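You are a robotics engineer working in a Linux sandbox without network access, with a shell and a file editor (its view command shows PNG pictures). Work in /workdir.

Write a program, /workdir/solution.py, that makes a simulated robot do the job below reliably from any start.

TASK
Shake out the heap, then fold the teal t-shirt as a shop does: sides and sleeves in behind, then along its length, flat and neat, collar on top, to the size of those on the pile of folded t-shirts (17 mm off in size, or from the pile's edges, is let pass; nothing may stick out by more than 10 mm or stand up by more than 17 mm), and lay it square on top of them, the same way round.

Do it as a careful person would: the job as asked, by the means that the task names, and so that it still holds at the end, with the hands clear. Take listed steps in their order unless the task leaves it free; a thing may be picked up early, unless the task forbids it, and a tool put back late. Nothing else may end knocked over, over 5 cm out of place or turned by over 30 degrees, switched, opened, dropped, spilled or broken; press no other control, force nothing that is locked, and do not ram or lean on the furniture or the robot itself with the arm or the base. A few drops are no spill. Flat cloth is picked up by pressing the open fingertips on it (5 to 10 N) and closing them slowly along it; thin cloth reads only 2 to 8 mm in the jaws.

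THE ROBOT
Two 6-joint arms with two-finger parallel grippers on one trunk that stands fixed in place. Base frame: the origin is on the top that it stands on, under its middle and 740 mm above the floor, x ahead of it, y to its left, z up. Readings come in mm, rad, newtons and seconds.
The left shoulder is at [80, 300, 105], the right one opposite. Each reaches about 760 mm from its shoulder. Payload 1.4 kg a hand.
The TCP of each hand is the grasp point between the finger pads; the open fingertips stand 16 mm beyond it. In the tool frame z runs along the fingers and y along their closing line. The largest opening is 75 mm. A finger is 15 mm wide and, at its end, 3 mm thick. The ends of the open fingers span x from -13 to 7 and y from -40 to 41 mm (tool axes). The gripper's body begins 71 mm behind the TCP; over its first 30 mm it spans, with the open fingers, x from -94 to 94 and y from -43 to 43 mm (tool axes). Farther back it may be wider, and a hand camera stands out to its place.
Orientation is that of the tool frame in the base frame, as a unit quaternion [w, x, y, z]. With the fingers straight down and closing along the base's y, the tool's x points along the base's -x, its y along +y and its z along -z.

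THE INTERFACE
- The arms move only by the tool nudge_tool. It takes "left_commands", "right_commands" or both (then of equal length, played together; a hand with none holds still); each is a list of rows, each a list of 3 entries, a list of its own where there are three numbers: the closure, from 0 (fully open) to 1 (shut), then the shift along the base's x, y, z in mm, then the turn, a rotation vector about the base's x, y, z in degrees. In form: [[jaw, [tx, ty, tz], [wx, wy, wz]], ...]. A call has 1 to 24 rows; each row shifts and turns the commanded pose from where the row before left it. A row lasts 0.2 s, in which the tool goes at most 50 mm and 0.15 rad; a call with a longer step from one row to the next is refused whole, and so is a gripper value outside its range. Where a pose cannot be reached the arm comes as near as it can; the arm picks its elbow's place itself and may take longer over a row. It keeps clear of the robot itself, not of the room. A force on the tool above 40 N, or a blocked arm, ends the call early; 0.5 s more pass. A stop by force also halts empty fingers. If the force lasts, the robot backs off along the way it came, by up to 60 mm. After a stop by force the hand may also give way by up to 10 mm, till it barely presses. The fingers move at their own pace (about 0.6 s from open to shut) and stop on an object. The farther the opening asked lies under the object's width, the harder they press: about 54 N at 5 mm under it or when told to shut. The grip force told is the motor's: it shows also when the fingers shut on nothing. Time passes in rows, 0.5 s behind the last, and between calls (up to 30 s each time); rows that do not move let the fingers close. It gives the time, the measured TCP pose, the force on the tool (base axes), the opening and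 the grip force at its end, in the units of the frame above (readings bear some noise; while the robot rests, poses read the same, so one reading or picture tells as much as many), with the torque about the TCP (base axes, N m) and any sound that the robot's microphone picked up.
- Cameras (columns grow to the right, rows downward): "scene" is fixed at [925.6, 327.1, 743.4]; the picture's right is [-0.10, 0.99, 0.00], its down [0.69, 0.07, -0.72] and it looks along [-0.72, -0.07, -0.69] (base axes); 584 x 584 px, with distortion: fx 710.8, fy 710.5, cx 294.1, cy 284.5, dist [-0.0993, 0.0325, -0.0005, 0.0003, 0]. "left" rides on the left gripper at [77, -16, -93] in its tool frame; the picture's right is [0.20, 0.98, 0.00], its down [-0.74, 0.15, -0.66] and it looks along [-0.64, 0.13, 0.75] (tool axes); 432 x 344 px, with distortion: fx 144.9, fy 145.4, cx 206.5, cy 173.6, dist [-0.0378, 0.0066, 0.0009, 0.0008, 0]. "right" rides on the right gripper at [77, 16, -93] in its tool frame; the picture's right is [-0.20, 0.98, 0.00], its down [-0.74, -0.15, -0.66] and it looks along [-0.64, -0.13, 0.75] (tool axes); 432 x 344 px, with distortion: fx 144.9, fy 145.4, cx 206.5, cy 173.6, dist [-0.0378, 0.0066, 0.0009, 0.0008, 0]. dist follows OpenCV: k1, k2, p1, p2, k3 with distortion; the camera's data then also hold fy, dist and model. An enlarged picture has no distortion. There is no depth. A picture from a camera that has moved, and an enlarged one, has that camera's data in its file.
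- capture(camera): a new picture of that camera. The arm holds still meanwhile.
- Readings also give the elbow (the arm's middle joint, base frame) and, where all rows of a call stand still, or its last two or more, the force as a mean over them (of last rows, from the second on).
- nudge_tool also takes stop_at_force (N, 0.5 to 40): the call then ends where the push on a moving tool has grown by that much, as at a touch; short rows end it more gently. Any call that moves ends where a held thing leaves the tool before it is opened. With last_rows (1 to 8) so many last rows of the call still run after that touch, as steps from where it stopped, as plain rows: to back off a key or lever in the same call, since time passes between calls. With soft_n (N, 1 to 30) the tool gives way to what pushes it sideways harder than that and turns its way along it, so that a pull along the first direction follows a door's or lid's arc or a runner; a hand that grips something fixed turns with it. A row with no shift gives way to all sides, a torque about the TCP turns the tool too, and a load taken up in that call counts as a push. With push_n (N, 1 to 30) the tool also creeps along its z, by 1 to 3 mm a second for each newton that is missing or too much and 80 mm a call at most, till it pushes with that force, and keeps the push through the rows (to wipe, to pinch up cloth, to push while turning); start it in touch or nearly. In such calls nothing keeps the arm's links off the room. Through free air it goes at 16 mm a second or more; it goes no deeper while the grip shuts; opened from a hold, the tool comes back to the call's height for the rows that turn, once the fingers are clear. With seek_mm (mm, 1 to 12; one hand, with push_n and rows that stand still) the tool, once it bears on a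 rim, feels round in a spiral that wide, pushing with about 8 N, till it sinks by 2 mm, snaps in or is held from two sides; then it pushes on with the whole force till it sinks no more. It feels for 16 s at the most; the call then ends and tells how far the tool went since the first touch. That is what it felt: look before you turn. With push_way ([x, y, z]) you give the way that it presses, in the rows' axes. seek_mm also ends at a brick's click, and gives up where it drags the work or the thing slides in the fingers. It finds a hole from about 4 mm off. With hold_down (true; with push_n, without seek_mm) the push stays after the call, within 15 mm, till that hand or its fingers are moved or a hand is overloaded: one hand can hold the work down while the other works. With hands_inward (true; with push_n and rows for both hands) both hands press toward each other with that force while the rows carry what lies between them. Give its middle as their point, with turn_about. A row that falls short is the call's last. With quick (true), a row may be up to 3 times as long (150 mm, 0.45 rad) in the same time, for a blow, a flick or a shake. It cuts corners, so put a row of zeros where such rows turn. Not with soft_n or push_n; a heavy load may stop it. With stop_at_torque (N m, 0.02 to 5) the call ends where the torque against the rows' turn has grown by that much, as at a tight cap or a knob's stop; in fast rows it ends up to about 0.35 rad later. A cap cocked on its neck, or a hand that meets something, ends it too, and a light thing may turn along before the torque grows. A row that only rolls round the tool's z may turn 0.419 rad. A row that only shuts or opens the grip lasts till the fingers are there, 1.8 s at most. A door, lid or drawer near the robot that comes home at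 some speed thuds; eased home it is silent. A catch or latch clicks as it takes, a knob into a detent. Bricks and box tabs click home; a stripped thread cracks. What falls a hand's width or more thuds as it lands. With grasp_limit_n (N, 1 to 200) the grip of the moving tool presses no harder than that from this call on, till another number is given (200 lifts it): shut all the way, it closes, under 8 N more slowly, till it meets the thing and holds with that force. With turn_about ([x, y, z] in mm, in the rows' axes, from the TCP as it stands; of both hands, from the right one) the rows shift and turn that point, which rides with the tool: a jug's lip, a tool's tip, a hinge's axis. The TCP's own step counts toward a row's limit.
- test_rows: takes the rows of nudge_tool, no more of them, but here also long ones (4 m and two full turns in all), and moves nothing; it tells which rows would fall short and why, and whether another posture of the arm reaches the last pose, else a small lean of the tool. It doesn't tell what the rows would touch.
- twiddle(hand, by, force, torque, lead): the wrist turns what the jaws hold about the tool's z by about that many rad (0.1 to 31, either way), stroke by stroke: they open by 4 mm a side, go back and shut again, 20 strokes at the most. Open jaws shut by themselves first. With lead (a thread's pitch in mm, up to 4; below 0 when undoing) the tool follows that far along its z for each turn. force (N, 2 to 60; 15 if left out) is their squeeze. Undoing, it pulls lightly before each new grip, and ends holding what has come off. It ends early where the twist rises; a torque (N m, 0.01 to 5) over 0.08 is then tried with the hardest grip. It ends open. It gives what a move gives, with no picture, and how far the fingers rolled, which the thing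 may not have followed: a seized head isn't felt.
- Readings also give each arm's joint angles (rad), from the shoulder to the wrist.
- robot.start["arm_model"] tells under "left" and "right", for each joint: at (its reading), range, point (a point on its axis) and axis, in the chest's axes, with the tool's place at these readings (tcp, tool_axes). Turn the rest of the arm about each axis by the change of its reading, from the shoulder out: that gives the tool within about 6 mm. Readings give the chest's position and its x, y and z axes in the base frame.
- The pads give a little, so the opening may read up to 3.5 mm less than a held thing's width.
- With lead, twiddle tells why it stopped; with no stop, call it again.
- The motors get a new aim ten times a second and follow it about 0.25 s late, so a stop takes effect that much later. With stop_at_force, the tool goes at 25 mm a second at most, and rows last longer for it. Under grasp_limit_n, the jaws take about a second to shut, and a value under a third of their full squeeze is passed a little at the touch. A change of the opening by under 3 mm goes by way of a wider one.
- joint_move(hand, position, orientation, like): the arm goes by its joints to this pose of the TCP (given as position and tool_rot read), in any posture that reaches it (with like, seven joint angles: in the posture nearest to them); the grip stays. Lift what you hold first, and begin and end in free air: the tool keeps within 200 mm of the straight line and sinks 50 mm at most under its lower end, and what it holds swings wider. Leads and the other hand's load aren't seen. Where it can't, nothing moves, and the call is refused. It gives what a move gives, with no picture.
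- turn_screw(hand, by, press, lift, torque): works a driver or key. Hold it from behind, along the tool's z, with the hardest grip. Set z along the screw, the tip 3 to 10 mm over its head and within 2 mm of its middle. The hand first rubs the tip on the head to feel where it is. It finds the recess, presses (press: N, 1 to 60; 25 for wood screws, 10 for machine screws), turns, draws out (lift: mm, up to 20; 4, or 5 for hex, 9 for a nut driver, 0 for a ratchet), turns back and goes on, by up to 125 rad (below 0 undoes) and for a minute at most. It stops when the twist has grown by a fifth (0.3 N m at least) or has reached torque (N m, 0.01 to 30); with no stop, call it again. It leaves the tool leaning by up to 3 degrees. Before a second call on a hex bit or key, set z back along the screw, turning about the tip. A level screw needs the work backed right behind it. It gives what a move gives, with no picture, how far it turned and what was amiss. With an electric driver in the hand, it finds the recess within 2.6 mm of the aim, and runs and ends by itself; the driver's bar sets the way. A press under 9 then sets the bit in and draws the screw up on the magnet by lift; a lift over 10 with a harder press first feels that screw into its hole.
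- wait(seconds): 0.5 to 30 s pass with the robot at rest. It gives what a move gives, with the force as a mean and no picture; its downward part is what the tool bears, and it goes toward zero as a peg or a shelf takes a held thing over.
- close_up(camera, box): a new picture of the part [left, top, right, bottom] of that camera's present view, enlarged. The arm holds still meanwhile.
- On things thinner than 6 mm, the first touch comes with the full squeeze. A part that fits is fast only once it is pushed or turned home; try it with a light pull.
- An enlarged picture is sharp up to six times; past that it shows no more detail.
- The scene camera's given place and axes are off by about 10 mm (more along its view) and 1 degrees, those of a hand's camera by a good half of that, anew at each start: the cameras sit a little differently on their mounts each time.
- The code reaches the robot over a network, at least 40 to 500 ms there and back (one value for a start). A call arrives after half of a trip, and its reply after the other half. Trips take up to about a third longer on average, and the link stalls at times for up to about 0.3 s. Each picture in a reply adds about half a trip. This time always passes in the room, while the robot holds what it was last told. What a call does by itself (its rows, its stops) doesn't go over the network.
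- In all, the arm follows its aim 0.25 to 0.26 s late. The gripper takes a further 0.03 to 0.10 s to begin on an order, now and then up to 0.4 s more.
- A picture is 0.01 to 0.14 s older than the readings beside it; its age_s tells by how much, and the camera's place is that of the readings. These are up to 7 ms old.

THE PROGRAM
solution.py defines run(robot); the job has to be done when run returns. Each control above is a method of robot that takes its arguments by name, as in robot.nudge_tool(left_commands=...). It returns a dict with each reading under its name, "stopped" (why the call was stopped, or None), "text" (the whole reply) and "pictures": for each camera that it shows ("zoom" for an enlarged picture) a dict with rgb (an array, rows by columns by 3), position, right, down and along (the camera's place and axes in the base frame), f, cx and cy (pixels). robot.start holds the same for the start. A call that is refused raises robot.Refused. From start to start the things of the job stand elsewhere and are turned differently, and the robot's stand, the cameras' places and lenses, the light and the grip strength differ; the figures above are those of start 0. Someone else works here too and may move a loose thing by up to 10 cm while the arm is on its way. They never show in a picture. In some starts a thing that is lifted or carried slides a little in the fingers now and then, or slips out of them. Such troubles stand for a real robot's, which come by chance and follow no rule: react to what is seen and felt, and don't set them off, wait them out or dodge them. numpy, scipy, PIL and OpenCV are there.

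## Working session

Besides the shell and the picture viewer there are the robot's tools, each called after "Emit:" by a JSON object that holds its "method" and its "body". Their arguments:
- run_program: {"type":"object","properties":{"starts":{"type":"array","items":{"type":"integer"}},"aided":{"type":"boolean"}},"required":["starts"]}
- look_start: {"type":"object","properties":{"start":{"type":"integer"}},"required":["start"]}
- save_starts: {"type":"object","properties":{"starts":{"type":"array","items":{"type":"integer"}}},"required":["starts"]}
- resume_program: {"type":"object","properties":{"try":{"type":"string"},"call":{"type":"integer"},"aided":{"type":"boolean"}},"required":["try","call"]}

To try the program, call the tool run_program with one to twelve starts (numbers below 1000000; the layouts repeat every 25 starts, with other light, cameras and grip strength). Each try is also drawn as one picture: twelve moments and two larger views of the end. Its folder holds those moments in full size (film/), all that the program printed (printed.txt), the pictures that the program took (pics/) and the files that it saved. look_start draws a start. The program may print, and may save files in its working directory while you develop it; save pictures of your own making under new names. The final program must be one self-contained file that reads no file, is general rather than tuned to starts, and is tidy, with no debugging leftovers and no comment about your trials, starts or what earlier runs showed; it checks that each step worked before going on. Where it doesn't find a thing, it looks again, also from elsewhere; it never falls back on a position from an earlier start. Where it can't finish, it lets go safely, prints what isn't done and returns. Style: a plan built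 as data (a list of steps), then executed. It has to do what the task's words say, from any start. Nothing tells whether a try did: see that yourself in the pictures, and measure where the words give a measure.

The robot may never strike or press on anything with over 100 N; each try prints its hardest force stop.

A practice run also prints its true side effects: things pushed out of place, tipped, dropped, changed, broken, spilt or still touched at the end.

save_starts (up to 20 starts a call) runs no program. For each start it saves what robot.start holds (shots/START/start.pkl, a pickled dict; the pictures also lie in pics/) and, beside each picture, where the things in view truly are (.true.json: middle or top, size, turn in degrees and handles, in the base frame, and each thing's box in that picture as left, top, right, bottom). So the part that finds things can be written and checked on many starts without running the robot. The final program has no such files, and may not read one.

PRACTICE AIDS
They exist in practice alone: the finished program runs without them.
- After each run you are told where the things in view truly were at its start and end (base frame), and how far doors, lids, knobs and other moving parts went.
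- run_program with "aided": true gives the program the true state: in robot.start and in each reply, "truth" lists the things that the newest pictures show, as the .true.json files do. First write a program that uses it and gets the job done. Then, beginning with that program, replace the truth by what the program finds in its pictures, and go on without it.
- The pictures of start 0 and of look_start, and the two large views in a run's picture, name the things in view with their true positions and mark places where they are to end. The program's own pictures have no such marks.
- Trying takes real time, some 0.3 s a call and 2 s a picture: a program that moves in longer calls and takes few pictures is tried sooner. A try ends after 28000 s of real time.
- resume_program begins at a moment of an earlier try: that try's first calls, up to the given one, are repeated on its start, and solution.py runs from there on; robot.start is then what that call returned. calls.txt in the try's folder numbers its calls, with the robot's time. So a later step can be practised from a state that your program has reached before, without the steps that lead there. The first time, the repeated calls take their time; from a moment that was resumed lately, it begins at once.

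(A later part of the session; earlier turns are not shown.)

View /workdir/dev/m1.png

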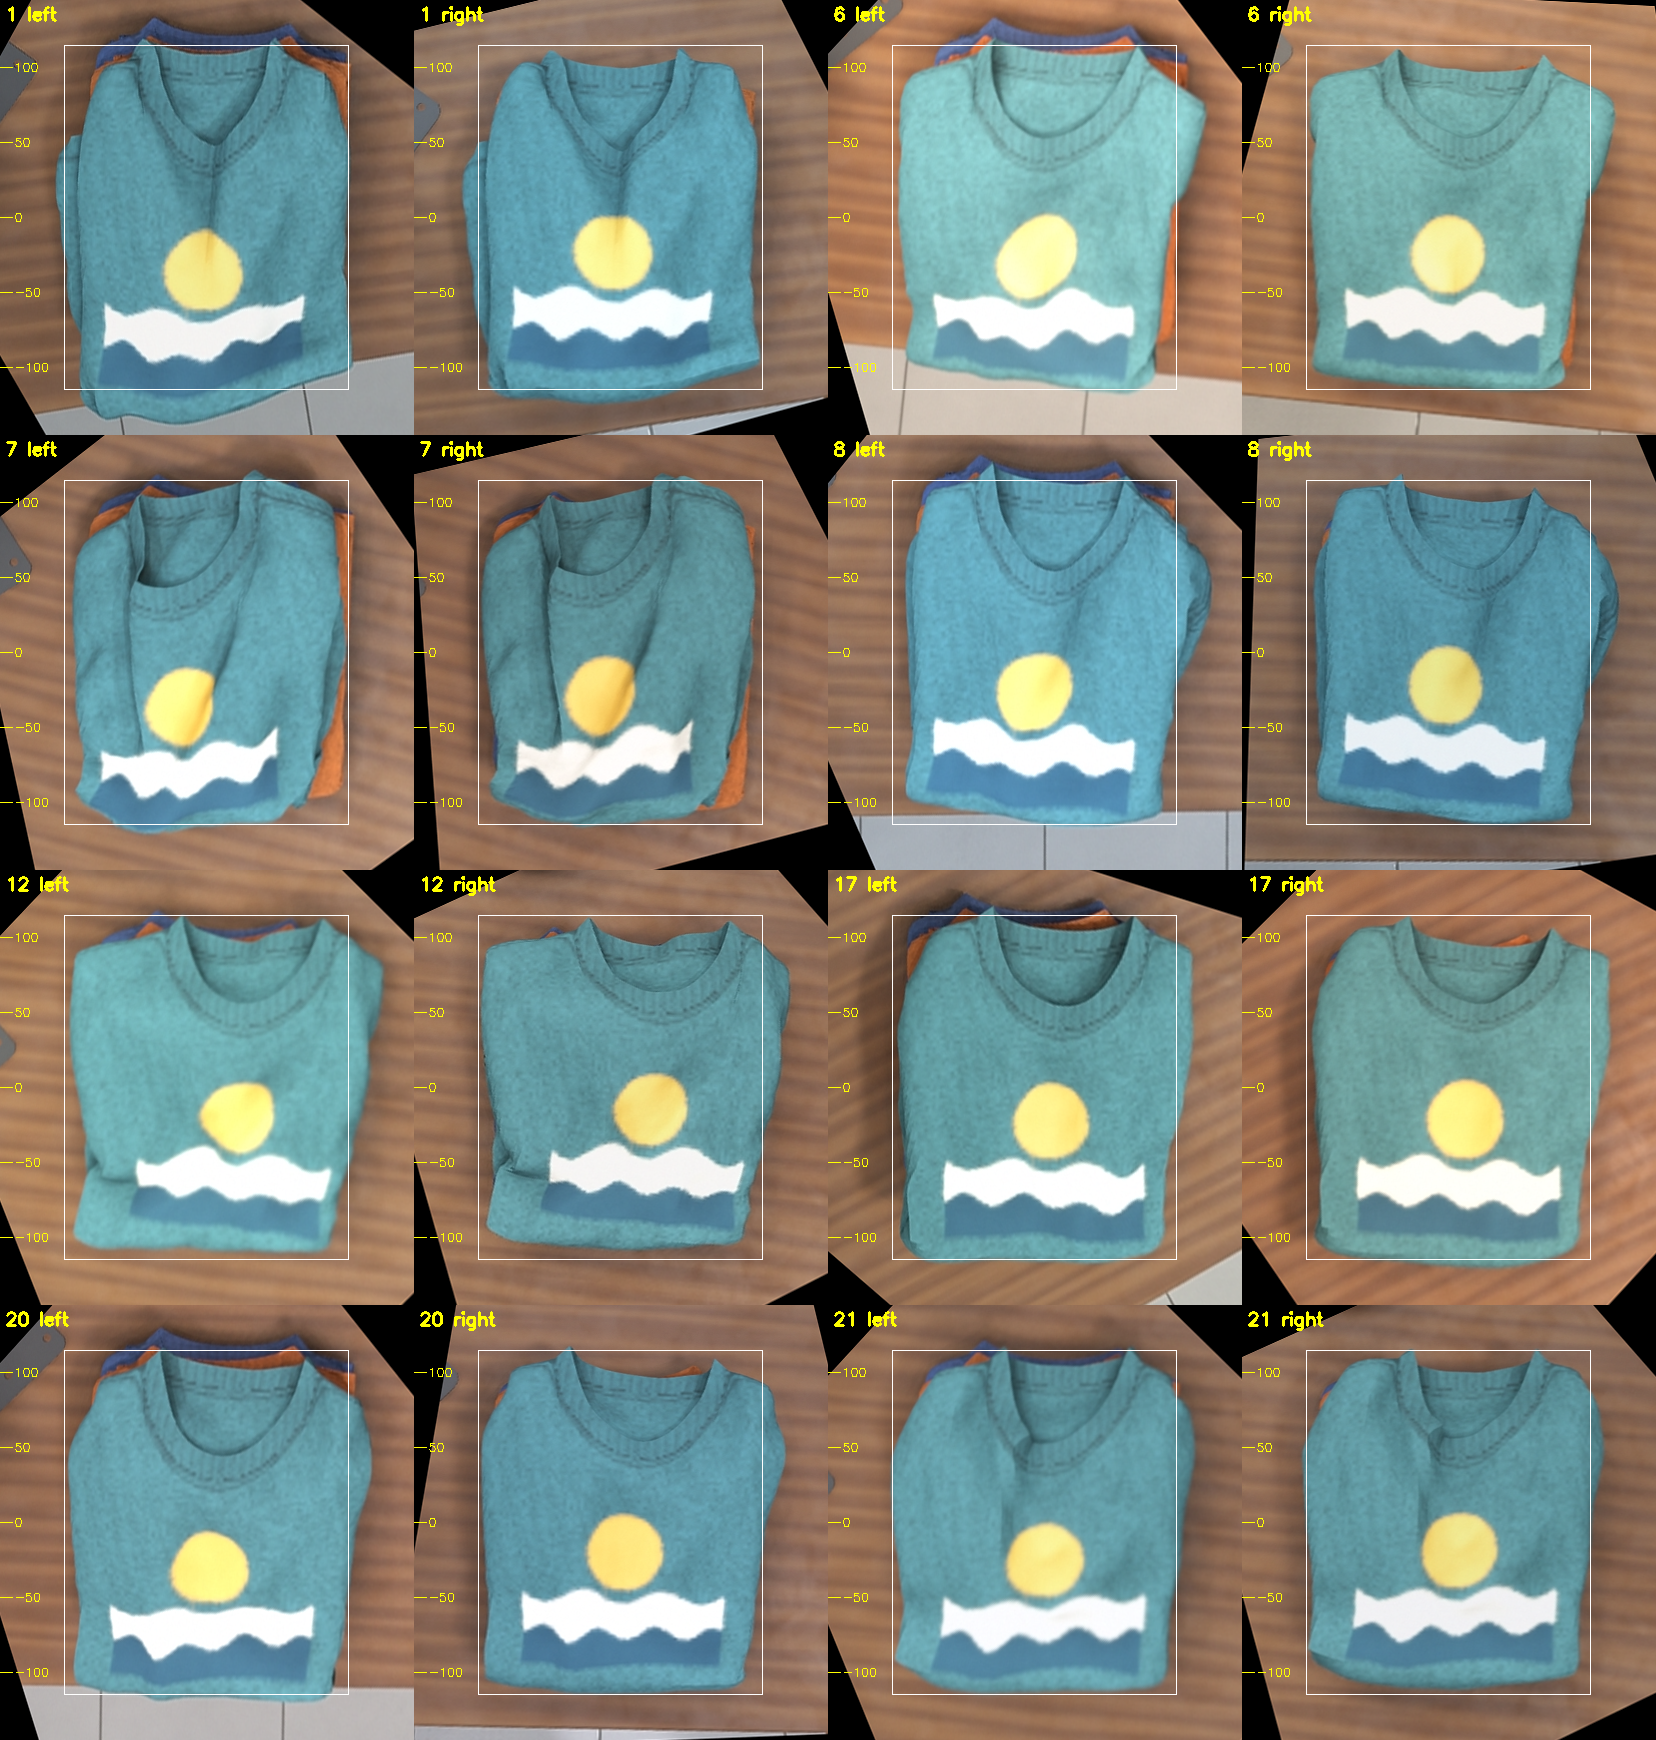

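```bash
cd /workdir/dev; wc -l src/*.py; cat x_var.py; cat src/g_job.py
```

```text
  259 src/a_model.py
  176 src/b_arms.py
  232 src/c_eyes.py
  144 src/d_things.py
   65 src/e_shirt.py
  170 src/f_bench.py
  278 src/g_job.py
   42 src/h_run.py
 1366 total
_S=[0,2,3,4,5,10,11,13,15,16,19,22]; _i=_S.index(_START) if _START in _S else _START
V.update(half=(51,45)[_i%2],first=-6,second=-6,hem=-6,crease=-6,pull=(0,7)[_i//2%2])
CAP[:]=[62,76]
_run=run
def run(robot):
    trace('VARIANT',V)
    try: _run(robot)
    except Exception:
        import traceback; trace('CRASH',traceback.format_exc())
    trace('END min',round((_time.time()-_T0)/60))
# ------------------------------------------------------------------ the job

Step = collections.namedtuple('Step', 'name needs act')     # needs() gives what act works on, or None


def distance(first, second):
    return np.linalg.norm(first[:2] - second[:2])


class Job(Bench):
    """The steps by which the shirt gets from the heap onto the pile."""

    def __init__(self, robot):
        super().__init__(robot)
        self.side = 1                   # 1 where the pile lies to the right of the free table, else -1
        self.laid = None                # the frame in which the last step left the cloth, and how many hands held it

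    def survey(self):
        views = self.eyes.calibrate()
        self.top = free_top(self.eyes, views)
        self.pile = self.planner.pile = Pile(self.eyes, views)
        self.side = 1 if self.pile.frame.origin[1] < 0 else -1
        keep('survey', top=self.top, pile=dict(self.pile.__dict__, frame=(self.pile.frame.origin, self.pile.frame.angle)), errors=self.eyes.errors, wood=self.eyes.wood)  #dev
        trace(_time.ctime(), 'pile', _f(self.pile.frame.origin), round(self.pile.frame.angle), round(self.pile.length), round(self.pile.width), self.pile.height)  #dev
        self.find_cloth(Cloth(self.eyes, views, 4).middle)

    def crease(self, side):
        """How far the crease on that side lies from the shirt's axis, at the collar and at the hem.

        It narrows toward the collar, since the shoulders spread again when the sleeves hang in the last fold."""
        return self.pile.width / 2 + np.array([V['first'] if side == self.side else V['second'], V['hem']])

    # what the steps need to see

    def face_down(self):
        return flat_shirt(self.cloth, 18) if self.cloth.print is None else None

    def loose_end(self):
        """The end to hang the cloth from: what hung lowest, one that brings the front to the top, or a pointed one."""
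        cloth, shirt = self.cloth, self.face_down()
        frame, hands = self.laid or (None, 0)
        if shirt:
            return cloth.outline[(shirt.local(cloth.outline) @ [-1, self.side]).argmax()]
        if hands:
            return cloth.outline[frame.local(cloth.outline)[:, 0].argmin()]
        if frame and cloth.chest:
            return cloth.outline[(cloth.chest.local(cloth.outline) @ [1, -0.7 * self.side]).argmax()]
        return min(cloth.ends(), key=cloth.bluntness)

    def far_corners(self):
        """Two corners to spread the cloth by: its ends, or what hung lowest and the end that is farther from that."""
        cloth = self.cloth
        frame, hands = self.laid or (None, 0)
        if hands == 0 or (hands == 2 and cloth.area < OPENED):
            return None
        corners = cloth.ends()
        if hands == 2 and not (cloth.chest and cloth.chest.ahead @ frame.ahead > 0.8):
            ahead, left = frame.local(cloth.outline).T
            lowest = cloth.outline[ahead.argmin()]
            corners = lowest, max(cloth.outline[[left.argmin(), left.argmax()]], key=lambda end: distance(end, lowest))
        corners = self.shared_out(corners)
        face_up = not cloth.chest or level(corners[1] - corners[0]) @ cloth.chest.left > 0
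        return corners if face_up and distance(*corners) > 355 and in_reach(zip(HANDS, corners), 40) else None

    def hem(self):
        """Grips at both corners of the hem."""
        found = self.cloth.area > OPENED and not self.face_down() and hem_of(self.cloth, 6)
        if not found:
            return None
        hem, half = found
        inside = 55 if self.laid and self.laid[1] == 0 and half < HALF_WIDTH - 12 else 28     # clear of a corner that is turned over
        points = self.shared_out([hem(14, side * (half - inside), 2) for side in (1, -1)])
        return {hand: (point, hem.angle) for hand, point in zip(HANDS, points)} if in_reach(zip(HANDS, points)) else None

    def along_crease(self, shirt, side):
        """Grips at both ends of the crease on that side of the shirt."""
        (collar_hand, hem_hand), (collar, hem) = HANDS[::self.side], self.crease(side)
        spots = shirt.place(np.linspace((0, side * collar), (-450, side * hem), 226))
        footing = self.cloth.footing(spots, shirt.angle)
        if (footing > 12).sum() < 150:
            return None
        points = {collar_hand: spots[footing > 5][0], hem_hand: spots[footing > 12][-1]}
        return {hand: (level(point, 2), shirt.angle) for hand, point in points.items()} if in_reach(points.items()) else None

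    def first_crease(self):
        shirt = flat_shirt(self.cloth)
        return self.along_crease(shirt, self.side) if shirt and face_up(self.cloth, shirt) else None

    def folded_side(self, sides):
        """The shirt's frame, if it lies face up with these sides folded in along their creases."""
        edges = np.concatenate([np.linspace(*np.c_[[0, -450], side * (self.crease(side) + 4)], 16)[2:13] for side in sides])
        shirt, misfit = self.cloth.fitted(self.laid[0], np.r_[edges, COLLAR_MARKS])
        trace('  sides?', _f(shirt.origin[:2]), round(shirt.angle), _f(misfit), _f(extent(self.cloth, shirt)), self.cloth.print is not None and _f(shirt.local(self.cloth.print)))  #dev
        neat = np.percentile(np.abs(misfit), 90) < 18 and np.ptp(extent(self.cloth, shirt)) > SHORTEST - 10
        return shirt if neat and face_up(self.cloth, shirt) else None

    def second_crease(self):
        shirt = self.laid and self.folded_side([self.side])
        return shirt and self.along_crease(shirt, -self.side)

    def strip(self):
        return self.laid and self.folded_side([1, -1])

    def faults(self):
        """What is amiss with the folded shirt on the pile."""
        cloth, pile = self.cloth, self.pile
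        ahead, left = pile.frame.local(cloth.outline).T
        half = np.array([pile.length, pile.width]) / 2 + RIM
        beyond = np.array([[-ahead.min(), -left.min()], [ahead.max(), left.max()]]) - half
        flanks = np.abs(ahead + 15) < half[0] - 35
        edges = [-left[flanks & (left < 0)], left[flanks & (left > 0)], -ahead[(np.abs(left) < half[1] - 30) & (ahead < 0)]]
        if np.abs(beyond).max() > 60 or not all(map(len, edges)):
            return ['it is not on the pile']
        bulge = max(side - np.median(edge) for side, edge in zip((-left.min(), left.max(), -ahead.min()), edges))
        hump = cloth.hump(pile.frame)
        trace('RESULT back,right,front,left', _f(beyond.ravel()), 'size', _f(beyond.sum(0)), 'bulges', _f([side - np.median(edge) for side, edge in zip((-left.min(), left.max(), -ahead.min()), edges)]), 'hump', hump, 'pile', round(pile.length), round(pile.width), pile.height); mark(outline_of(pile.mask), (255, 128, 0), True); final_look(self)  #dev
        checks = {'it is not the right way round': cloth.chest and cloth.chest.ahead @ pile.frame.ahead > 0.9,
                  'it is off in size': np.abs(beyond.sum(0)).max() <= 14,
                  "it is off the pile's edges": -14 <= beyond.min() and beyond.max() <= 10,
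                  'a part sticks out': bulge <= 10,
                  'a part stands up': hump <= 15}
        return [fault for fault, passed in checks.items() if not passed]

    def on_pile(self):
        faults = self.faults()
        if faults:
            print('not good enough:', '; '.join(faults))
            trace('FAULTS', faults)  #dev
        return None if faults else self.cloth

    # the steps

    def string_out(self, end):
        """Hang the cloth from one end and lay it out in a line: its lowest corner becomes the other end."""
        hand = min(HANDS, key=lambda each: straining(each, end) + 600 * (MIRROR[each] == self.side))
        yaw = bearing(level(end) - BASE[hand])
        point = self.lying_at(self.cloth.hold_near(end, yaw))
        far_hand = other(hand)
        angles = {angle: 0.0 for angle in range(0, 360, 10) if MIRROR[hand] * heading(angle)[1] < -0.3}
        frame = self.place_for(angles, mirrored([(20, 40), (-150, 90), (-450, 90)]),
                               [(hand, 0, 0, FARTHEST), (hand, -430, 0, FARTHEST), (far_hand, -430, 0, 560)])
        above = (level(self.cloth.middle) + frame(-400)) / 2
        reach = level(above - BASE[hand])
        above += reach * (np.clip(np.linalg.norm(reach), 300, 480) / np.linalg.norm(reach) - 1)
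        lift, lay = [point + 50 * UP, above + 590 * UP], [frame(-430, 0, 490), frame(-30, 0, 50), frame(0, 0, 15)]
        self.pinch({hand: (point, yaw)}, {hand: lift})
        for way in (lift, lay):
            turn = bearing(way[-1] - BASE[hand]) - bearing(self.arms.tip(hand) - BASE[hand])
            self.carry({hand: way}, step=36, turn=turn)
        fingers = chain(hand, self.arms.joints[hand])[1][:, 2]
        self.arms.release([hand], {hand: -40 * fingers})
        self.find_cloth(frame(-230))
        return frame, 1

    def hang_and_lay(self, grips, span, path, angles, outline, later, shake=False, **manner):
        """Let the cloth hang taut between both hands, and lay it down along a path of (ahead, up) in a frame.

        That frame is chosen among the angles, for the outline and for the points that the hands must reach later."""
        way = 1 if heading(next(iter(angles)))[0] > 0 else -1
        ends = [(hand, ahead, -way * MIRROR[hand] * span / 2, farthest) for hand in HANDS
                for ahead, farthest in ((0, 620), (path[0][0], 670))]
        frame = self.place_for(angles, outline, ends + later)
        lay = np.array([[*frame(ahead, 0, up), 90 + wrap(frame.angle + 90 * way - 90), span] for ahead, up in path])
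        first, last = pose_of({hand: grip[0] for hand, grip in grips.items()}), lay[0] + [0, 0, 35, 0, 0]
        lift = [first + [0, 0, 45, 0, 0]]
        for share in (0.15, 0.4, 0.7, 1):
            pose = first + (last - first) * share
            pose[:2] += (self.cloth.middle - (first[:2] + last[:2]) / 2) * 2 * share * (1 - share)
            pose[2] = last[2] * min(1, 0.25 + 1.7 * share)
            lift.append(pose)
        self.pinch(grips, abreast([*lift, *lay]), **manner)
        self.carry(abreast(lift), step=30)
        glance(self)  #dev
        taut = distance(*(fingertips(hand, self.arms.measured(hand)) for hand in HANDS))
        last[4] = lay[:, 4] = min(span, taut + 14)
        if shake:
            self.shake(last)
        self.carry(abreast(lay), step=24)
        self.arms.release(HANDS)
        self.find_cloth(frame(path[0][0] / 2))
        return frame

    def shake(self, pose):
        still = {hand: self.arms.joints[hand] for hand in HANDS}
        raised = self.planner.route(still, abreast([pose + [0, 0, 70, 0, -10]]), 200)[0][-1]
        self.arms.play([raised, raised, still, still] * 2, quick=True)

    def shared_out(self, corners):
        """Two corners, for the left hand and the right one."""
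        def cost(pair):
            crossing = max(0, abs(wrap(bearing(pair[0] - pair[1]) - 90)) - 90)
            return sum(straining(hand, corner, 630) for hand, corner in zip(HANDS, pair)) + 5 * crossing ** 2

        return min(itertools.permutations(corners), key=cost)

    def spread(self, corners):
        """Shake the cloth by two corners and lay it out toward the robot."""
        yaw = bearing(corners[0] - corners[1])
        points = [self.lying_at(self.cloth.hold_near(corner, yaw)) for corner in corners]
        span = max(distance(*corners) + 10, SLEEVE_SPAN) - sum(map(distance, points, corners))
        lower_corners = [(hand, -290, MIRROR[hand] * 130, FARTHEST) for hand in HANDS]
        frame = self.hang_and_lay({hand: (point, yaw) for hand, point in zip(HANDS, points)}, span,
                                  [(-310, 325), (-35, 45), (0, 10)], dict.fromkeys(range(140, 221, 5), 0.0),
                                  mirrored([(10, span / 2), (-100, 160), (-310, 160)]), lower_corners, shake=True)
        return frame, 2

    def spread_from_hem(self, grips):
        """Hang the shirt from the corners of its hem and lay it out with the collar toward the robot."""
        span, length = distance(grips['left'][0], grips['right'][0]) - 20, 411
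        collar_hand, hem_hand = HANDS[::self.side]
        crease_ends = [(collar_hand, 35 - length, -90 * self.side, FARTHEST), (hem_hand, -5, -90 * self.side, 605)]
        outline = mirrored([(20, 150), (-190, 155), (-290, 190), (-length, 70)])
        frame = self.hang_and_lay(grips, span, [(-length, length + 15), (-35, 45), (0, 10)],
                                  dict.fromkeys(range(-30, 31, 3), 0.0), outline, crease_ends, inward=14)
        return frame, 0

    def fold_first_side(self, grips):
        """Hang the shirt from the line of one crease and lay it down onto the side that hangs beyond it."""
        side, half = self.side, self.pile.width / 2
        span = distance(grips['left'][0], grips['right'][0]) + 14
        best = bearing([math.copysign(1, self.pile.frame.ahead[0]), side])
        angles = {best + 90 * side + turn: 1.0 * turn ** 2 for turn in range(-30, 31, 3)}
        next_crease = [(hand, 25 - 2 * half, MIRROR[hand] * span / 2, FARTHEST) for hand in HANDS]
        outline = np.array([(25, 205), (-210, 205), (-220, 0), (-280, -110), (-210, -190), (25, -215)]) * [1, side]
        frame = self.hang_and_lay(grips, span, [(-265, 320), (-250, 255), (-35, 45), (0, 8)], angles, outline, next_crease)
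        return Frame(frame(25 - half, -side * (span / 2 + 30)), frame.angle - 90 * side), 0

    def fold_second_side(self, grips):
        """Lift the other crease over the shirt and lay it back, so that the side slides in behind."""
        collar_hand, hem_hand = HANDS[::self.side]
        lift, lay = {}, {}
        collar, hem = self.crease(1) + self.crease(-1)
        ways = {collar_hand: (7, [(collar - 10, 175), (collar + 18, 150), (48, 35)]),      # high, so that the sleeve hangs free
                hem_hand: (-7, [(hem - 20, 148), (hem - 5, 100), (68, 35)])}
        for hand, (stretch, over) in ways.items():
            way = [Frame(*grips[hand])(stretch, self.side * inward, up) for inward, up in [(20, 35), (75, 118), *over, (-V['pull'], 8)]]
            lift[hand], lay[hand] = way[:3], way[3:]
        self.pinch(grips, {hand: lift[hand] + lay[hand] for hand in HANDS})
        self.carry(lift, step=20)
        glance(self)  #dev
        self.carry(lay, step=15)
        self.arms.release(HANDS)
        self.find_cloth(self.laid[0](-215), 6)
        return self.laid

    def fold_onto_pile(self, shirt):
        """Lift the strip by its middle, so that it hangs doubled, and lay it on the pile with the collar's half on top."""
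        pile = self.find_pile()
        way = 1 if shirt.ahead[0] < 0 else -1
        crease, top = V['crease'] - pile.length, pile.height + 20
        grips = {hand: (shirt(crease, way * MIRROR[hand] * V['half'], 3), shirt.angle + 90) for hand in HANDS}
        first = pose_of({hand: grips[hand][0] for hand in HANDS}) + [0, 0, 0, 0, 4]
        line = first[3] + wrap(pile.frame.angle - shirt.angle)
        lay = [[*pile.frame(ahead - pile.length / 2, 0, top + up), line, first[4]]
               for ahead, up in ((246, 222), (236, 200), (77, 50), (33, 18))]
        lift = [first + [0, 0, 60, 0, 0], *np.linspace(first + [0, 0, top + 222, 0, 0], lay[0], 3)]
        leans = [0, 25 * way, 40 * way]
        self.pinch(grips, abreast(lift + lay[1:]), [0] * 4 + leans, WIDE_OPEN, 9, 12, 4.5, 60)
        self.carry(abreast(lift[:2]), step=20)
        scene_zoom(self.arms.robot, [shirt(i - 215, j, z) for i in (-150, 150) for j in (-170, 170) for z in (0, 300)])  #dev
        self.carry(abreast(lift[2:]), step=20)
        glance(self)  #dev
        self.carry(abreast(lay[1:]), step=13, leans=leans)
        trace('   ', describe(self.arms.joints)); glance(self)  #dev
        self.arms.release(HANDS, dict.fromkeys(HANDS, -45 * pile.frame.ahead + 8 * UP))
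        self.find_cloth(pile.frame.origin, top + 8)
        return pile.frame, 0

    def recover(self):
        """After a trouble: let go, and look at the shirt anew."""
        for _ in range(4):
            try:
                self.let_go()
                return self.find_cloth(self.cloth.middle)
            except Trouble as trouble:
                print('still in trouble:', trouble)
                trace('TROUBLE again', trouble)  #dev
        raise Trouble('the hands and the shirt could not be put in order')
```

```bash
cd /workdir/dev; cat src/f_bench.py src/h_run.py src/e_shirt.py src/d_things.py
```

```text
# ------------------------------------------------------------------ handling cloth

NEAREST, FARTHEST = 200, 590            # from its base, where a hand works well on the table


def other(hand):
    return HANDS[hand == 'left']


def resting(hand):
    return lookout(hand, -0.6 * MIRROR[hand])


def straining(hand, points, farthest=FARTHEST):
    """A cost for working at these points: small within easy reach, large beyond it."""
    toward = np.asarray(points)[..., :2] - BASE[hand][:2]
    reach = np.linalg.norm(toward, axis=-1)
    return (np.maximum(0, reach - farthest) ** 2 + 0.002 * (reach - 400) ** 2
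            + 0.5 * np.maximum(0, NEAREST - reach) ** 2 + 0.5 * np.maximum(0, 70 - toward[..., 0]) ** 2)


def in_reach(points, slack=0):
    """Whether each (hand, point) lies where that hand can pinch, or no more than `slack` beyond."""
    return all(np.linalg.norm(point[:2] - BASE[hand][:2]) < 655 + slack for hand, point in points)


def abreast(poses):
    """Ways for both hands through poses (x, y, z, bearing from the right hand to the left one, span)."""
    poses = np.array(poses, float)
    across = np.array([heading(angle) * span / 2 for angle, span in poses[:, 3:]])
    return {'left': poses[:, :3] + across, 'right': poses[:, :3] - across}


def pose_of(points):
    across = points['left'] - points['right']
    return np.array([*(points['left'] + points['right']) / 2, 90 + wrap(bearing(across) - 90), np.linalg.norm(across[:2])])


class Bench:
    """The table as last seen, and the ways in which the hands pick cloth up from it and lay it down."""

    def __init__(self, robot):
        self.arms = Arms(robot)
        self.planner, self.eyes = self.arms.planner, Eyes(self.arms)
        self.top = self.pile = self.cloth = None

    def overlook(self, place):
        """Views from high up on both sides of a place."""
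        yaws = {hand: math.radians(bearing(level(place) - BASE[hand])) - 0.5 * MIRROR[hand] for hand in HANDS}
        self.arms.travel({hand: lookout(hand, np.clip(yaws[hand], -0.65, 0.65)) for hand in HANDS}, SHUT)
        if any(self.arms.holds(hand) for hand in HANDS):
            raise Trouble('cloth hangs on a finger')
        return [self.eyes.look(hand) for hand in HANDS]

    def enlarged(self, views, mask, height):
        outline = outline_of(grown(mask, 35))
        return [self.eyes.look_closely(view, np.c_[outline, np.full(len(outline), height)]) for view in views]

    def find_cloth(self, place, height=4):
        """Look at the shirt, first where it should be, and from other places until all of it is seen."""
        views = []
        for spot in (place, (400, 350), (400, -350), (400, 0)):
            views += self.overlook(spot)
            try:
                cloth = Cloth(self.eyes, views, height)
            except Trouble:
                continue
            if cloth.whole:
                close = self.enlarged(views if len(views) == 2 else self.overlook(cloth.middle), cloth.mask, height)
                closer = Cloth(self.eyes, close, height)
                self.cloth = closer if closer.whole else cloth
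                record(self, close, height)  #dev
                return
        self.cloth = Cloth(self.eyes, views, height)
        record(self, views, height)  #dev

    def find_pile(self):
        views = self.overlook(self.pile.frame.origin)
        rough = Pile(self.eyes, views, self.pile.height)
        views = self.enlarged(views, rough.mask, rough.height)
        self.pile = self.planner.pile = Pile(self.eyes, views)
        keep('pile', views=[view.__dict__ for view in views], wood=self.eyes.wood, height=rough.height)  #dev
        return self.pile

    def lying_at(self, point):
        """The height at which cloth is pinched at this point of the table or of the pile."""
        return level(point, self.pile.height + 14 if self.pile.distance(level(point)) < -5 else 2)

    def place_for(self, angles, outline, points):
        """The frame in which the outline lies on the free table and each (hand, ahead, left, farthest) is in reach.

        The angles that it may have come with costs of their own."""
        room = signed_depth(self.top & ~grown(self.pile.mask, 20))
        origins = MAP[::5, ::5][room[::5, ::5] > 0]
        edge = np.concatenate([np.linspace(a, b, 4, endpoint=False) for a, b in zip(outline, np.roll(outline, -1, 0))])
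        best = []
        for angle, cost in angles.items():
            turn = Frame((0, 0), angle)
            cost += 0.3 * (np.maximum(0, 10 - sample(room, origins[:, None] + turn.place(edge))) ** 2).sum(1)
            for hand, ahead, left, farthest in points:
                spots = origins + turn(ahead, left)[:2]
                cost += straining(hand, spots, farthest)
                cost += 0.1 * np.maximum(0, 60 - self.pile.distance(np.c_[spots, np.zeros(len(spots))])) ** 2
            best.append((Frame(origins[cost.argmin()], angle), cost.min()))
        frame, cost = min(best, key=lambda option: option[1])
        trace('  place', _f(frame.origin[:2]), round(frame.angle), 'cost', round(cost)); mark(frame.place(outline), (255, 255, 0), True)  #dev
        return frame

    def pinch(self, grips, ways, leans=None, jaw=HALF_OPEN, force=6, rows=5, least=EMPTY, inward=0):
        """Pinch up the cloth at the grips ({hand: (point, ridge yaw)}), in a stance that suits the ways to come.

        The hands come `inward` mm nearer to their middle while they shut."""
        arms, hands = self.arms, list(grips)
        idle = {hand: resting(hand) for hand in HANDS if hand not in grips}
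        posture, cost = self.planner.best_stance(dict(arms.joints, **idle), grips, ways, leans)
        trace('  stance', round(cost), describe(posture, hands)); mark([grip[0] for grip in grips.values()])  #dev
        points = {hand: grips[hand][0] for hand in hands}
        middle = np.mean(list(points.values()), 0)
        outward = {hand: (point - middle) / (np.linalg.norm(point - middle) + 1) for hand, point in points.items()}
        high, *above = (self.planner.shifted(posture, {hand: points[hand] + apart * outward[hand] + up * UP for hand in hands})
                        for apart, up in ((25, 130), (5, 75), (0, 45), (0, 32)))
        arms.travel(high, jaw)
        self.check_unmoved(points)
        arms.play([{hand: stage[hand] for hand in hands} for stage in above])
        for extra in (0, 4):
            arms.press({hand: points[hand] for hand in hands}, force + extra)
            arms.shut({hand: -inward * outward[hand] for hand in hands}, force + extra, rows)
            hands = [hand for hand in hands if arms.opening(hand) < least]
            if not hands:
                return
            arms.play([{hand: above[-1][hand] for hand in hands}] * 2, jaw)
        raise Trouble('the fingers caught too little cloth')

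    def check_unmoved(self, points):
        red = self.eyes.colours([self.eyes.look(hand) for hand in points], max(point[2] for point in points.values()))[0]
        near = np.min([np.linalg.norm(MAP - point[:2], axis=-1) for point in points.values()], 0) < 110
        expected = red[:, near & (self.cloth.depth > 12)]
        if (np.abs(expected) < 0.05).sum() > 0.15 * np.isfinite(expected).sum() + 30:
            raise Trouble('the shirt has moved')

    def carry(self, ways, **manner):
        """Move what the hands hold, and see that they still hold it."""
        self.arms.carry(ways, **manner)
        if not all(self.arms.holds(hand) for hand in ways):
            raise Trouble('the cloth slipped out')

    def let_go(self):
        """Lower whatever hangs from the hands onto the free table, open them and raise them."""
        arms = self.arms
        arms.anchor()
        for hand in HANDS:
            if arms.tip(hand)[2] < 110:
                arms.release([hand], jaw=min(HALF_OPEN, arms.jaw[hand]))
        holding = [hand for hand in HANDS if arms.holds(hand)]
        if not holding:
            return
        middle = np.mean([arms.tip(hand) for hand in holding], 0)
        room = signed_depth(self.top & ~self.pile.mask)
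        spots = MAP[room > min(190, room.max() - 10)]
        spot = level(spots[sum(straining(hand, spots) for hand in holding).argmin()])
        if len(holding) == 2:
            span = pose_of({hand: arms.tip(hand) for hand in HANDS})[4]
            arms.carry(abreast([[*spot[:2], height, 90, span] for height in (middle[2], 50)]), 30)
        else:
            hand = holding[0]
            arms.travel({other(hand): resting(other(hand))})
            arms.travel({hand: self.planner.stance(arms.joints, {hand: (spot + 250 * UP, bearing(spot - BASE[hand]), 0)})[0][hand]})
            arms.carry({hand: [spot + 50 * UP]}, 30)
        arms.release(holding, jaw=WIDE_OPEN)
        arms.carry({hand: [arms.tip(hand) + 100 * UP] for hand in holding}, 45)
MOST_STEPS = 30


def carry_out(job, plan):
    """Always take the latest step of the plan that the shirt is ready for; folds only in their order."""
    taken = []
    while len(taken) < MOST_STEPS:
        latest = max(3, taken[-1] + 1 if taken else 0)
        if len(taken) > 2 and len(set(taken[-3:])) == 1 and taken[-1] > 0:
            latest = 0
        index, subject = next((i, subject) for i in range(latest, -1, -1) if (subject := plan[i].needs()) is not None)
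        if plan[index].act is None:
            return True
        if out_of_time(taken, index): return False  #dev
        print(plan[index].name)
        trace('OP', plan[index].name, 'min', round((_time.time() - _T0) / 60))  #dev
        taken.append(index)
        try:
            job.laid = plan[index].act(subject)
        except Trouble as trouble:
            print('trouble:', trouble)
            trace('TROUBLE', trouble); glance(job)  #dev
            job.recover()
    return False


def run(robot):
    job = Job(robot)
    plan = [Step('string the heap out', job.loose_end, job.string_out),
            Step('shake it out by two corners', job.far_corners, job.spread),
            Step('lay it flat from its hem', job.hem, job.spread_from_hem),
            Step('fold the first side in behind', job.first_crease, job.fold_first_side),
            Step('fold the second side in behind', job.second_crease, job.fold_second_side),
            Step('fold it along its length onto the pile', job.strip, job.fold_onto_pile),
            Step('done', job.on_pile, None)]
    try:
        job.survey()
        done = carry_out(job, plan)
    except Trouble as trouble:
        print('giving up:', trouble)
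        done = False
    print('The teal shirt lies folded on the pile.' if done else 'Not done: the teal shirt is not neatly folded on the pile.')
# ------------------------------------------------------------------ how the shirt lies
# The shirt's frame has its origin between the collar's points and looks away from the hem. Marks are (ahead, left) in mm.

HALF_WIDTH, SLEEVE_SPAN, PRINT_AT = 155, 470, -160
OPENED = 66000                          # square mm that the shirt covers once it is no longer a bundle
SHORTEST = 380                          # from the hem to the collar's points, for the shirt to count as laid out


def mirrored(marks):
    """Marks on the left side, and back again on the right side."""
    return np.array([(ahead, side * left) for side in (1, -1) for ahead, left in marks[::side]], float)


COLLAR_MARKS = mirrored([(-9, 15), (-3, 42), (-11, 70)])


def hem_marks(half):
    return mirrored([(0, left) for left in (15, 45, 75, 105)] + [(ahead, half) for ahead in (35, 60, 85, 110)])


def extent(cloth, frame, half=70):
    """Where the cloth begins and ends along the frame's axis."""
    ahead, left = frame.local(cloth.outline).T
    near = ahead[np.abs(left) < half]
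    return (np.percentile(near, 15), near.max()) if len(near) else (0, 0)


def hem_of(cloth, tolerance):
    """A frame on the hem's middle and half the hem's width, if the hem and both its corners lie flat."""
    found = []
    for angle in range(0, 360, 4):
        ahead, left = Frame((0, 0), angle).local(cloth.outline).T
        back = np.percentile(ahead, 3)
        sides = left[(ahead > back + 35) & (ahead < back + 100)]
        if ahead.max() - back > 220 and abs(np.ptp(sides) / 2 - HALF_WIDTH) < 18:
            half = np.ptp(sides) / 2 - 3
            frame = Frame(Frame((0, 0), angle)(back, (sides.min() + sides.max()) / 2), angle)
            found.append((np.abs(sample(cloth.depth, frame.place(hem_marks(half)))).mean(), half, frame))
    if found:
        _, half, frame = min(found, key=lambda option: option[0])
        frame, misfit = cloth.fitted(frame, hem_marks(half))
        trace('  hem?', round(half), _f(misfit))  #dev
        if np.percentile(np.abs(misfit), 85) < tolerance:
            return frame, half
    return None


def flat_shirt(cloth, tolerance=9):
    """The shirt's frame, if it lies flat from the hem to the collar, either way up."""
    hem = hem_of(cloth, 9)
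    if hem:
        frame, half = hem
        length = extent(cloth, frame)[1]
        sides = mirrored([(ahead - length, half) for ahead in (40, 80, 120)])
        shirt, misfit = cloth.fitted(Frame(frame(length), frame.angle),
                                     np.r_[COLLAR_MARKS, mirrored([(-25, 98), (-38, 124)]), sides])
        trace('  flat?', round(length), _f(misfit), cloth.print is not None and _f(shirt.local(cloth.print)))  #dev
        if length > SHORTEST and max(np.abs(misfit[:10]).max(), np.abs(misfit[10:]).mean()) < tolerance:
            return shirt
    return None


def face_up(cloth, shirt):
    """Whether the print shows in its place on the chest."""
    return cloth.print is not None and (np.abs(shirt.local(cloth.print) - [PRINT_AT, 0]) < [40, 24]).all()
# ------------------------------------------------------------------ the things on the table

THICKNESS = 21                          # of a folded shirt; its edge lies half as high
RIM = 6                                 # by which its rounded edges reach beyond what the views agree on


def signed_depth(mask):
    """How many mm each cell lies inside the mask's edge; below zero outside it."""
    return np.where(mask, depth_in(mask) - CELL / 2, CELL / 2 - depth_in(~mask))


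def sample(field, points):
    """A map's values at points of any leading shape."""
    cells = np.moveaxis(to_cells(points), -1, 0)
    return map_coordinates(field.astype(np.float32), cells[::-1].reshape(2, -1), order=1, mode='nearest').reshape(cells.shape[1:])


def free_top(eyes, views):
    """The part of the table that is bare, or has only the shirt on it."""
    red, yellow, _ = eyes.colours(views, 0)
    bare = ((np.abs(red) < 0.12) & (np.abs(yellow) < 0.14)) | ((red < -0.5) & (yellow > -0.5))
    top = grown(grown(2 * bare.sum(0) > np.isfinite(red).sum(0), 24), -36)
    clear = np.min([np.linalg.norm(MAP - BASE[hand][:2], axis=-1) for hand in HANDS], 0) > 100
    return grown(filled(outline_of(top)), 12) & clear & (MAP[..., 0] > 70)


def box_of(mask, angle):
    """Middle, length and width of the mask along about that direction, from its straight sides."""
    points = outline_of(mask)
    for _ in range(3):
        frame = Frame(points.mean(0), angle)
        along, across = frame.local(points).T
        middle = np.abs(along - (along.min() + along.max()) / 2) < 0.36 * np.ptp(along)
        sides = [middle & (sign * across > 0) for sign in (1, -1)]
        angle += math.degrees(np.mean([np.polyfit(along[side], across[side], 1)[0] for side in sides]))
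    left, right = (np.median(across[side]) for side in sides)
    back, front = np.percentile(along, [4, 99.5])
    return Frame(frame((back + front) / 2, (left + right) / 2), angle), front - back + CELL, left - right + CELL


class Pile:
    """The folded shirts: the height of the top one's edge, its size, and a frame in its middle that points to the collar."""

    def __init__(self, eyes, views, height=None):
        def warmth(z):
            red, yellow, _ = eyes.colours(views, z)
            return yellow + np.maximum(red, yellow)     # red is cut off in bright pictures

        def agreement(z):
            shown = warmth(z) / half
            both = near & (np.isfinite(shown).sum(0) > 1)
            return (agreed(shown > 1, np.isfinite(shown)) & both).sum() / (1 + ((shown > 1).any(0) & both).sum())

        warm = warmth(height or 30)
        core = grown(np.nansum(warm.clip(-0.2, 0.45), 0) > 0.2 * np.isfinite(warm).sum(0), -24)
        if core.sum() * CELL ** 2 < 6000:
            raise Trouble('the pile is not in sight')
        core = filled(outline_of(core))
        near = grown(core, 70)
        half = np.array([np.nanmedian(np.r_[each[core], 0.5]) for each in warm])[:, None, None] / 2
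        self.height = height or max(np.arange(1.5, 5) * THICKNESS, key=agreement)
        warm = warmth(self.height)
        self.mask = filled(outline_of(agreed(warm > half, np.isfinite(warm)) & near))
        _, (first, second), angle = cv2.minAreaRect(outline_of(self.mask).astype(np.float32))
        angle += 90 * (second > first)
        frame, length, width = box_of(self.mask, angle)
        ends = frame.local(MAP[self.mask])
        ends = ends[np.abs(ends[:, 0]) > length / 2 - 14, 0]
        self.frame, self.length, self.width = box_of(self.mask, frame.angle + 180 * (np.sign(ends).sum() > 0))

    def distance(self, points):
        """How far points lie outside the pile."""
        local = np.concatenate([np.abs(self.frame.local(points)), points[..., 2:]], -1)
        return outside_box(local - [self.length / 2 + 8, self.width / 2 + 8, self.height + 8])


class Cloth:
    """The teal shirt as the views show it from above."""

    def __init__(self, eyes, views, height):
        self.views, self.height = views, height
        red, yellow, _ = eyes.colours(views, height)
        seen = np.isfinite(red)
        teal = agreed((red < -0.36) & (yellow > -0.5), seen) & grown(agreed((red < -0.5) & (yellow > -0.5), seen), 6)
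        if grown(teal, -6).sum() * CELL ** 2 < 4000:
            raise Trouble('the shirt is not in sight')
        whole = outline_of(grown(grown(teal, -4), 24))
        hull = grown(filled(cv2.convexHull(whole.astype(np.float32))[:, 0]), -24)
        paler = agreed((red < -0.14) | ((yellow > 0.3) & (red < 0.02)), seen) & hull
        self.outline = outline_of(grown(grown(teal | paler, -3), 3) & grown(hull, 12))
        self.mask = filled(self.outline)
        self.depth = signed_depth(self.mask)
        self.area, self.middle = self.mask.sum() * CELL ** 2, MAP[self.mask].mean(0)
        self.whole = not (grown(self.mask, 8) & ~seen.any(0)).any()
        printed = grown(grown(paler & agreed(red > -0.45, seen) & (self.depth > 10), -5), 5)
        self.print = MAP[printed].mean(0) if printed.sum() * CELL ** 2 > 2000 else None
        inked = (red > -0.45) & ((red < -0.07) | (yellow > 0.25)) & (self.depth > 10)
        sun, wave = (np.concatenate([MAP[grown(each, -4)] for each in inked & (sign * (yellow + 0.1) > 0)]) for sign in (1, -1))
        clear = min(len(sun), len(wave)) * CELL ** 2 > 350 * len(views)
        self.chest = Frame(wave.mean(0), bearing(sun.mean(0) - wave.mean(0))) if clear else None    # looks to the collar

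    def footing(self, spots, yaw):
        """How far inside the cloth both half-open fingertips stand at these spots, for a ridge along yaw."""
        return np.min([sample(self.depth, spots + Frame((0, 0), yaw)(along, across)[:2])
                       for along in (-7, 7) for across in (-19, 19)], 0)

    def hold_near(self, point, yaw, margin=8):
        """The place nearest to the point where the fingers can pinch a ridge along yaw."""
        spots = MAP[self.depth > 0]
        lack = np.maximum(0, margin - self.footing(spots, yaw))
        return spots[(np.linalg.norm(spots - point[:2], axis=1) + 8 * lack).argmin()]

    def ends(self):
        """The two points of the outline that lie farthest apart."""
        hull = cv2.convexHull(self.outline.astype(np.float32))[:, 0].astype(float)
        return max(itertools.combinations(hull, 2), key=lambda pair: np.linalg.norm(pair[0] - pair[1]))

    def bluntness(self, point):
        return (np.linalg.norm(MAP[self.mask] - point, axis=1) < 50).sum()

    def hump(self, frame):
        """How far the highest part round the frame's origin stands above the usual top, from the grain in two views."""
        first, second = self.views[-2:]
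        spots = frame.place(np.moveaxis(np.mgrid[-105:75, -85:85], 0, -1))
        across = heading(bearing(first.position - second.position) + 90)[:2]
        heights = self.height + np.arange(-24, 46, 2.0)
        grains = [first.grain(spots, z) for z in heights]
        match = max((np.array([blurred(grain * second.grain(spots + shift * across, z), 8) for grain, z in zip(grains, heights)])
                     for shift in np.arange(-9, 10, 1.5)), key=lambda scores: scores.max(0).mean())
        tops = cv2.medianBlur(heights[match.argmax(0)].astype(np.uint8), 25)[(match.max(0) > 0.3) & (sample(self.depth, spots) > 8)]
        return np.percentile(tops, 99) - np.median(tops) if tops.size else 0.0

    def fitted(self, frame, points):
        """The frame, moved so that its points lie on the outline, and how far inside it each of them then lies."""
        def misfit(x):
            return sample(self.depth, Frame(x[:2], x[2] / 4).place(points))

        x = np.array([*frame.origin[:2], 4 * frame.angle])
        for tolerance in np.repeat([25, 10, 4], 4):
            errors = misfit(x)
            slope = np.stack([(misfit(x + step) - misfit(x - step)) / 4 for step in 2 * np.eye(3)], 1)
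            weights = 1 / (1 + (errors / tolerance) ** 2)
            x -= np.linalg.solve(slope.T @ (slope * weights[:, None]) + 0.05 * np.eye(3), slope.T @ (weights * errors))
        return Frame(x[:2], x[2] / 4), misfit(x)
```

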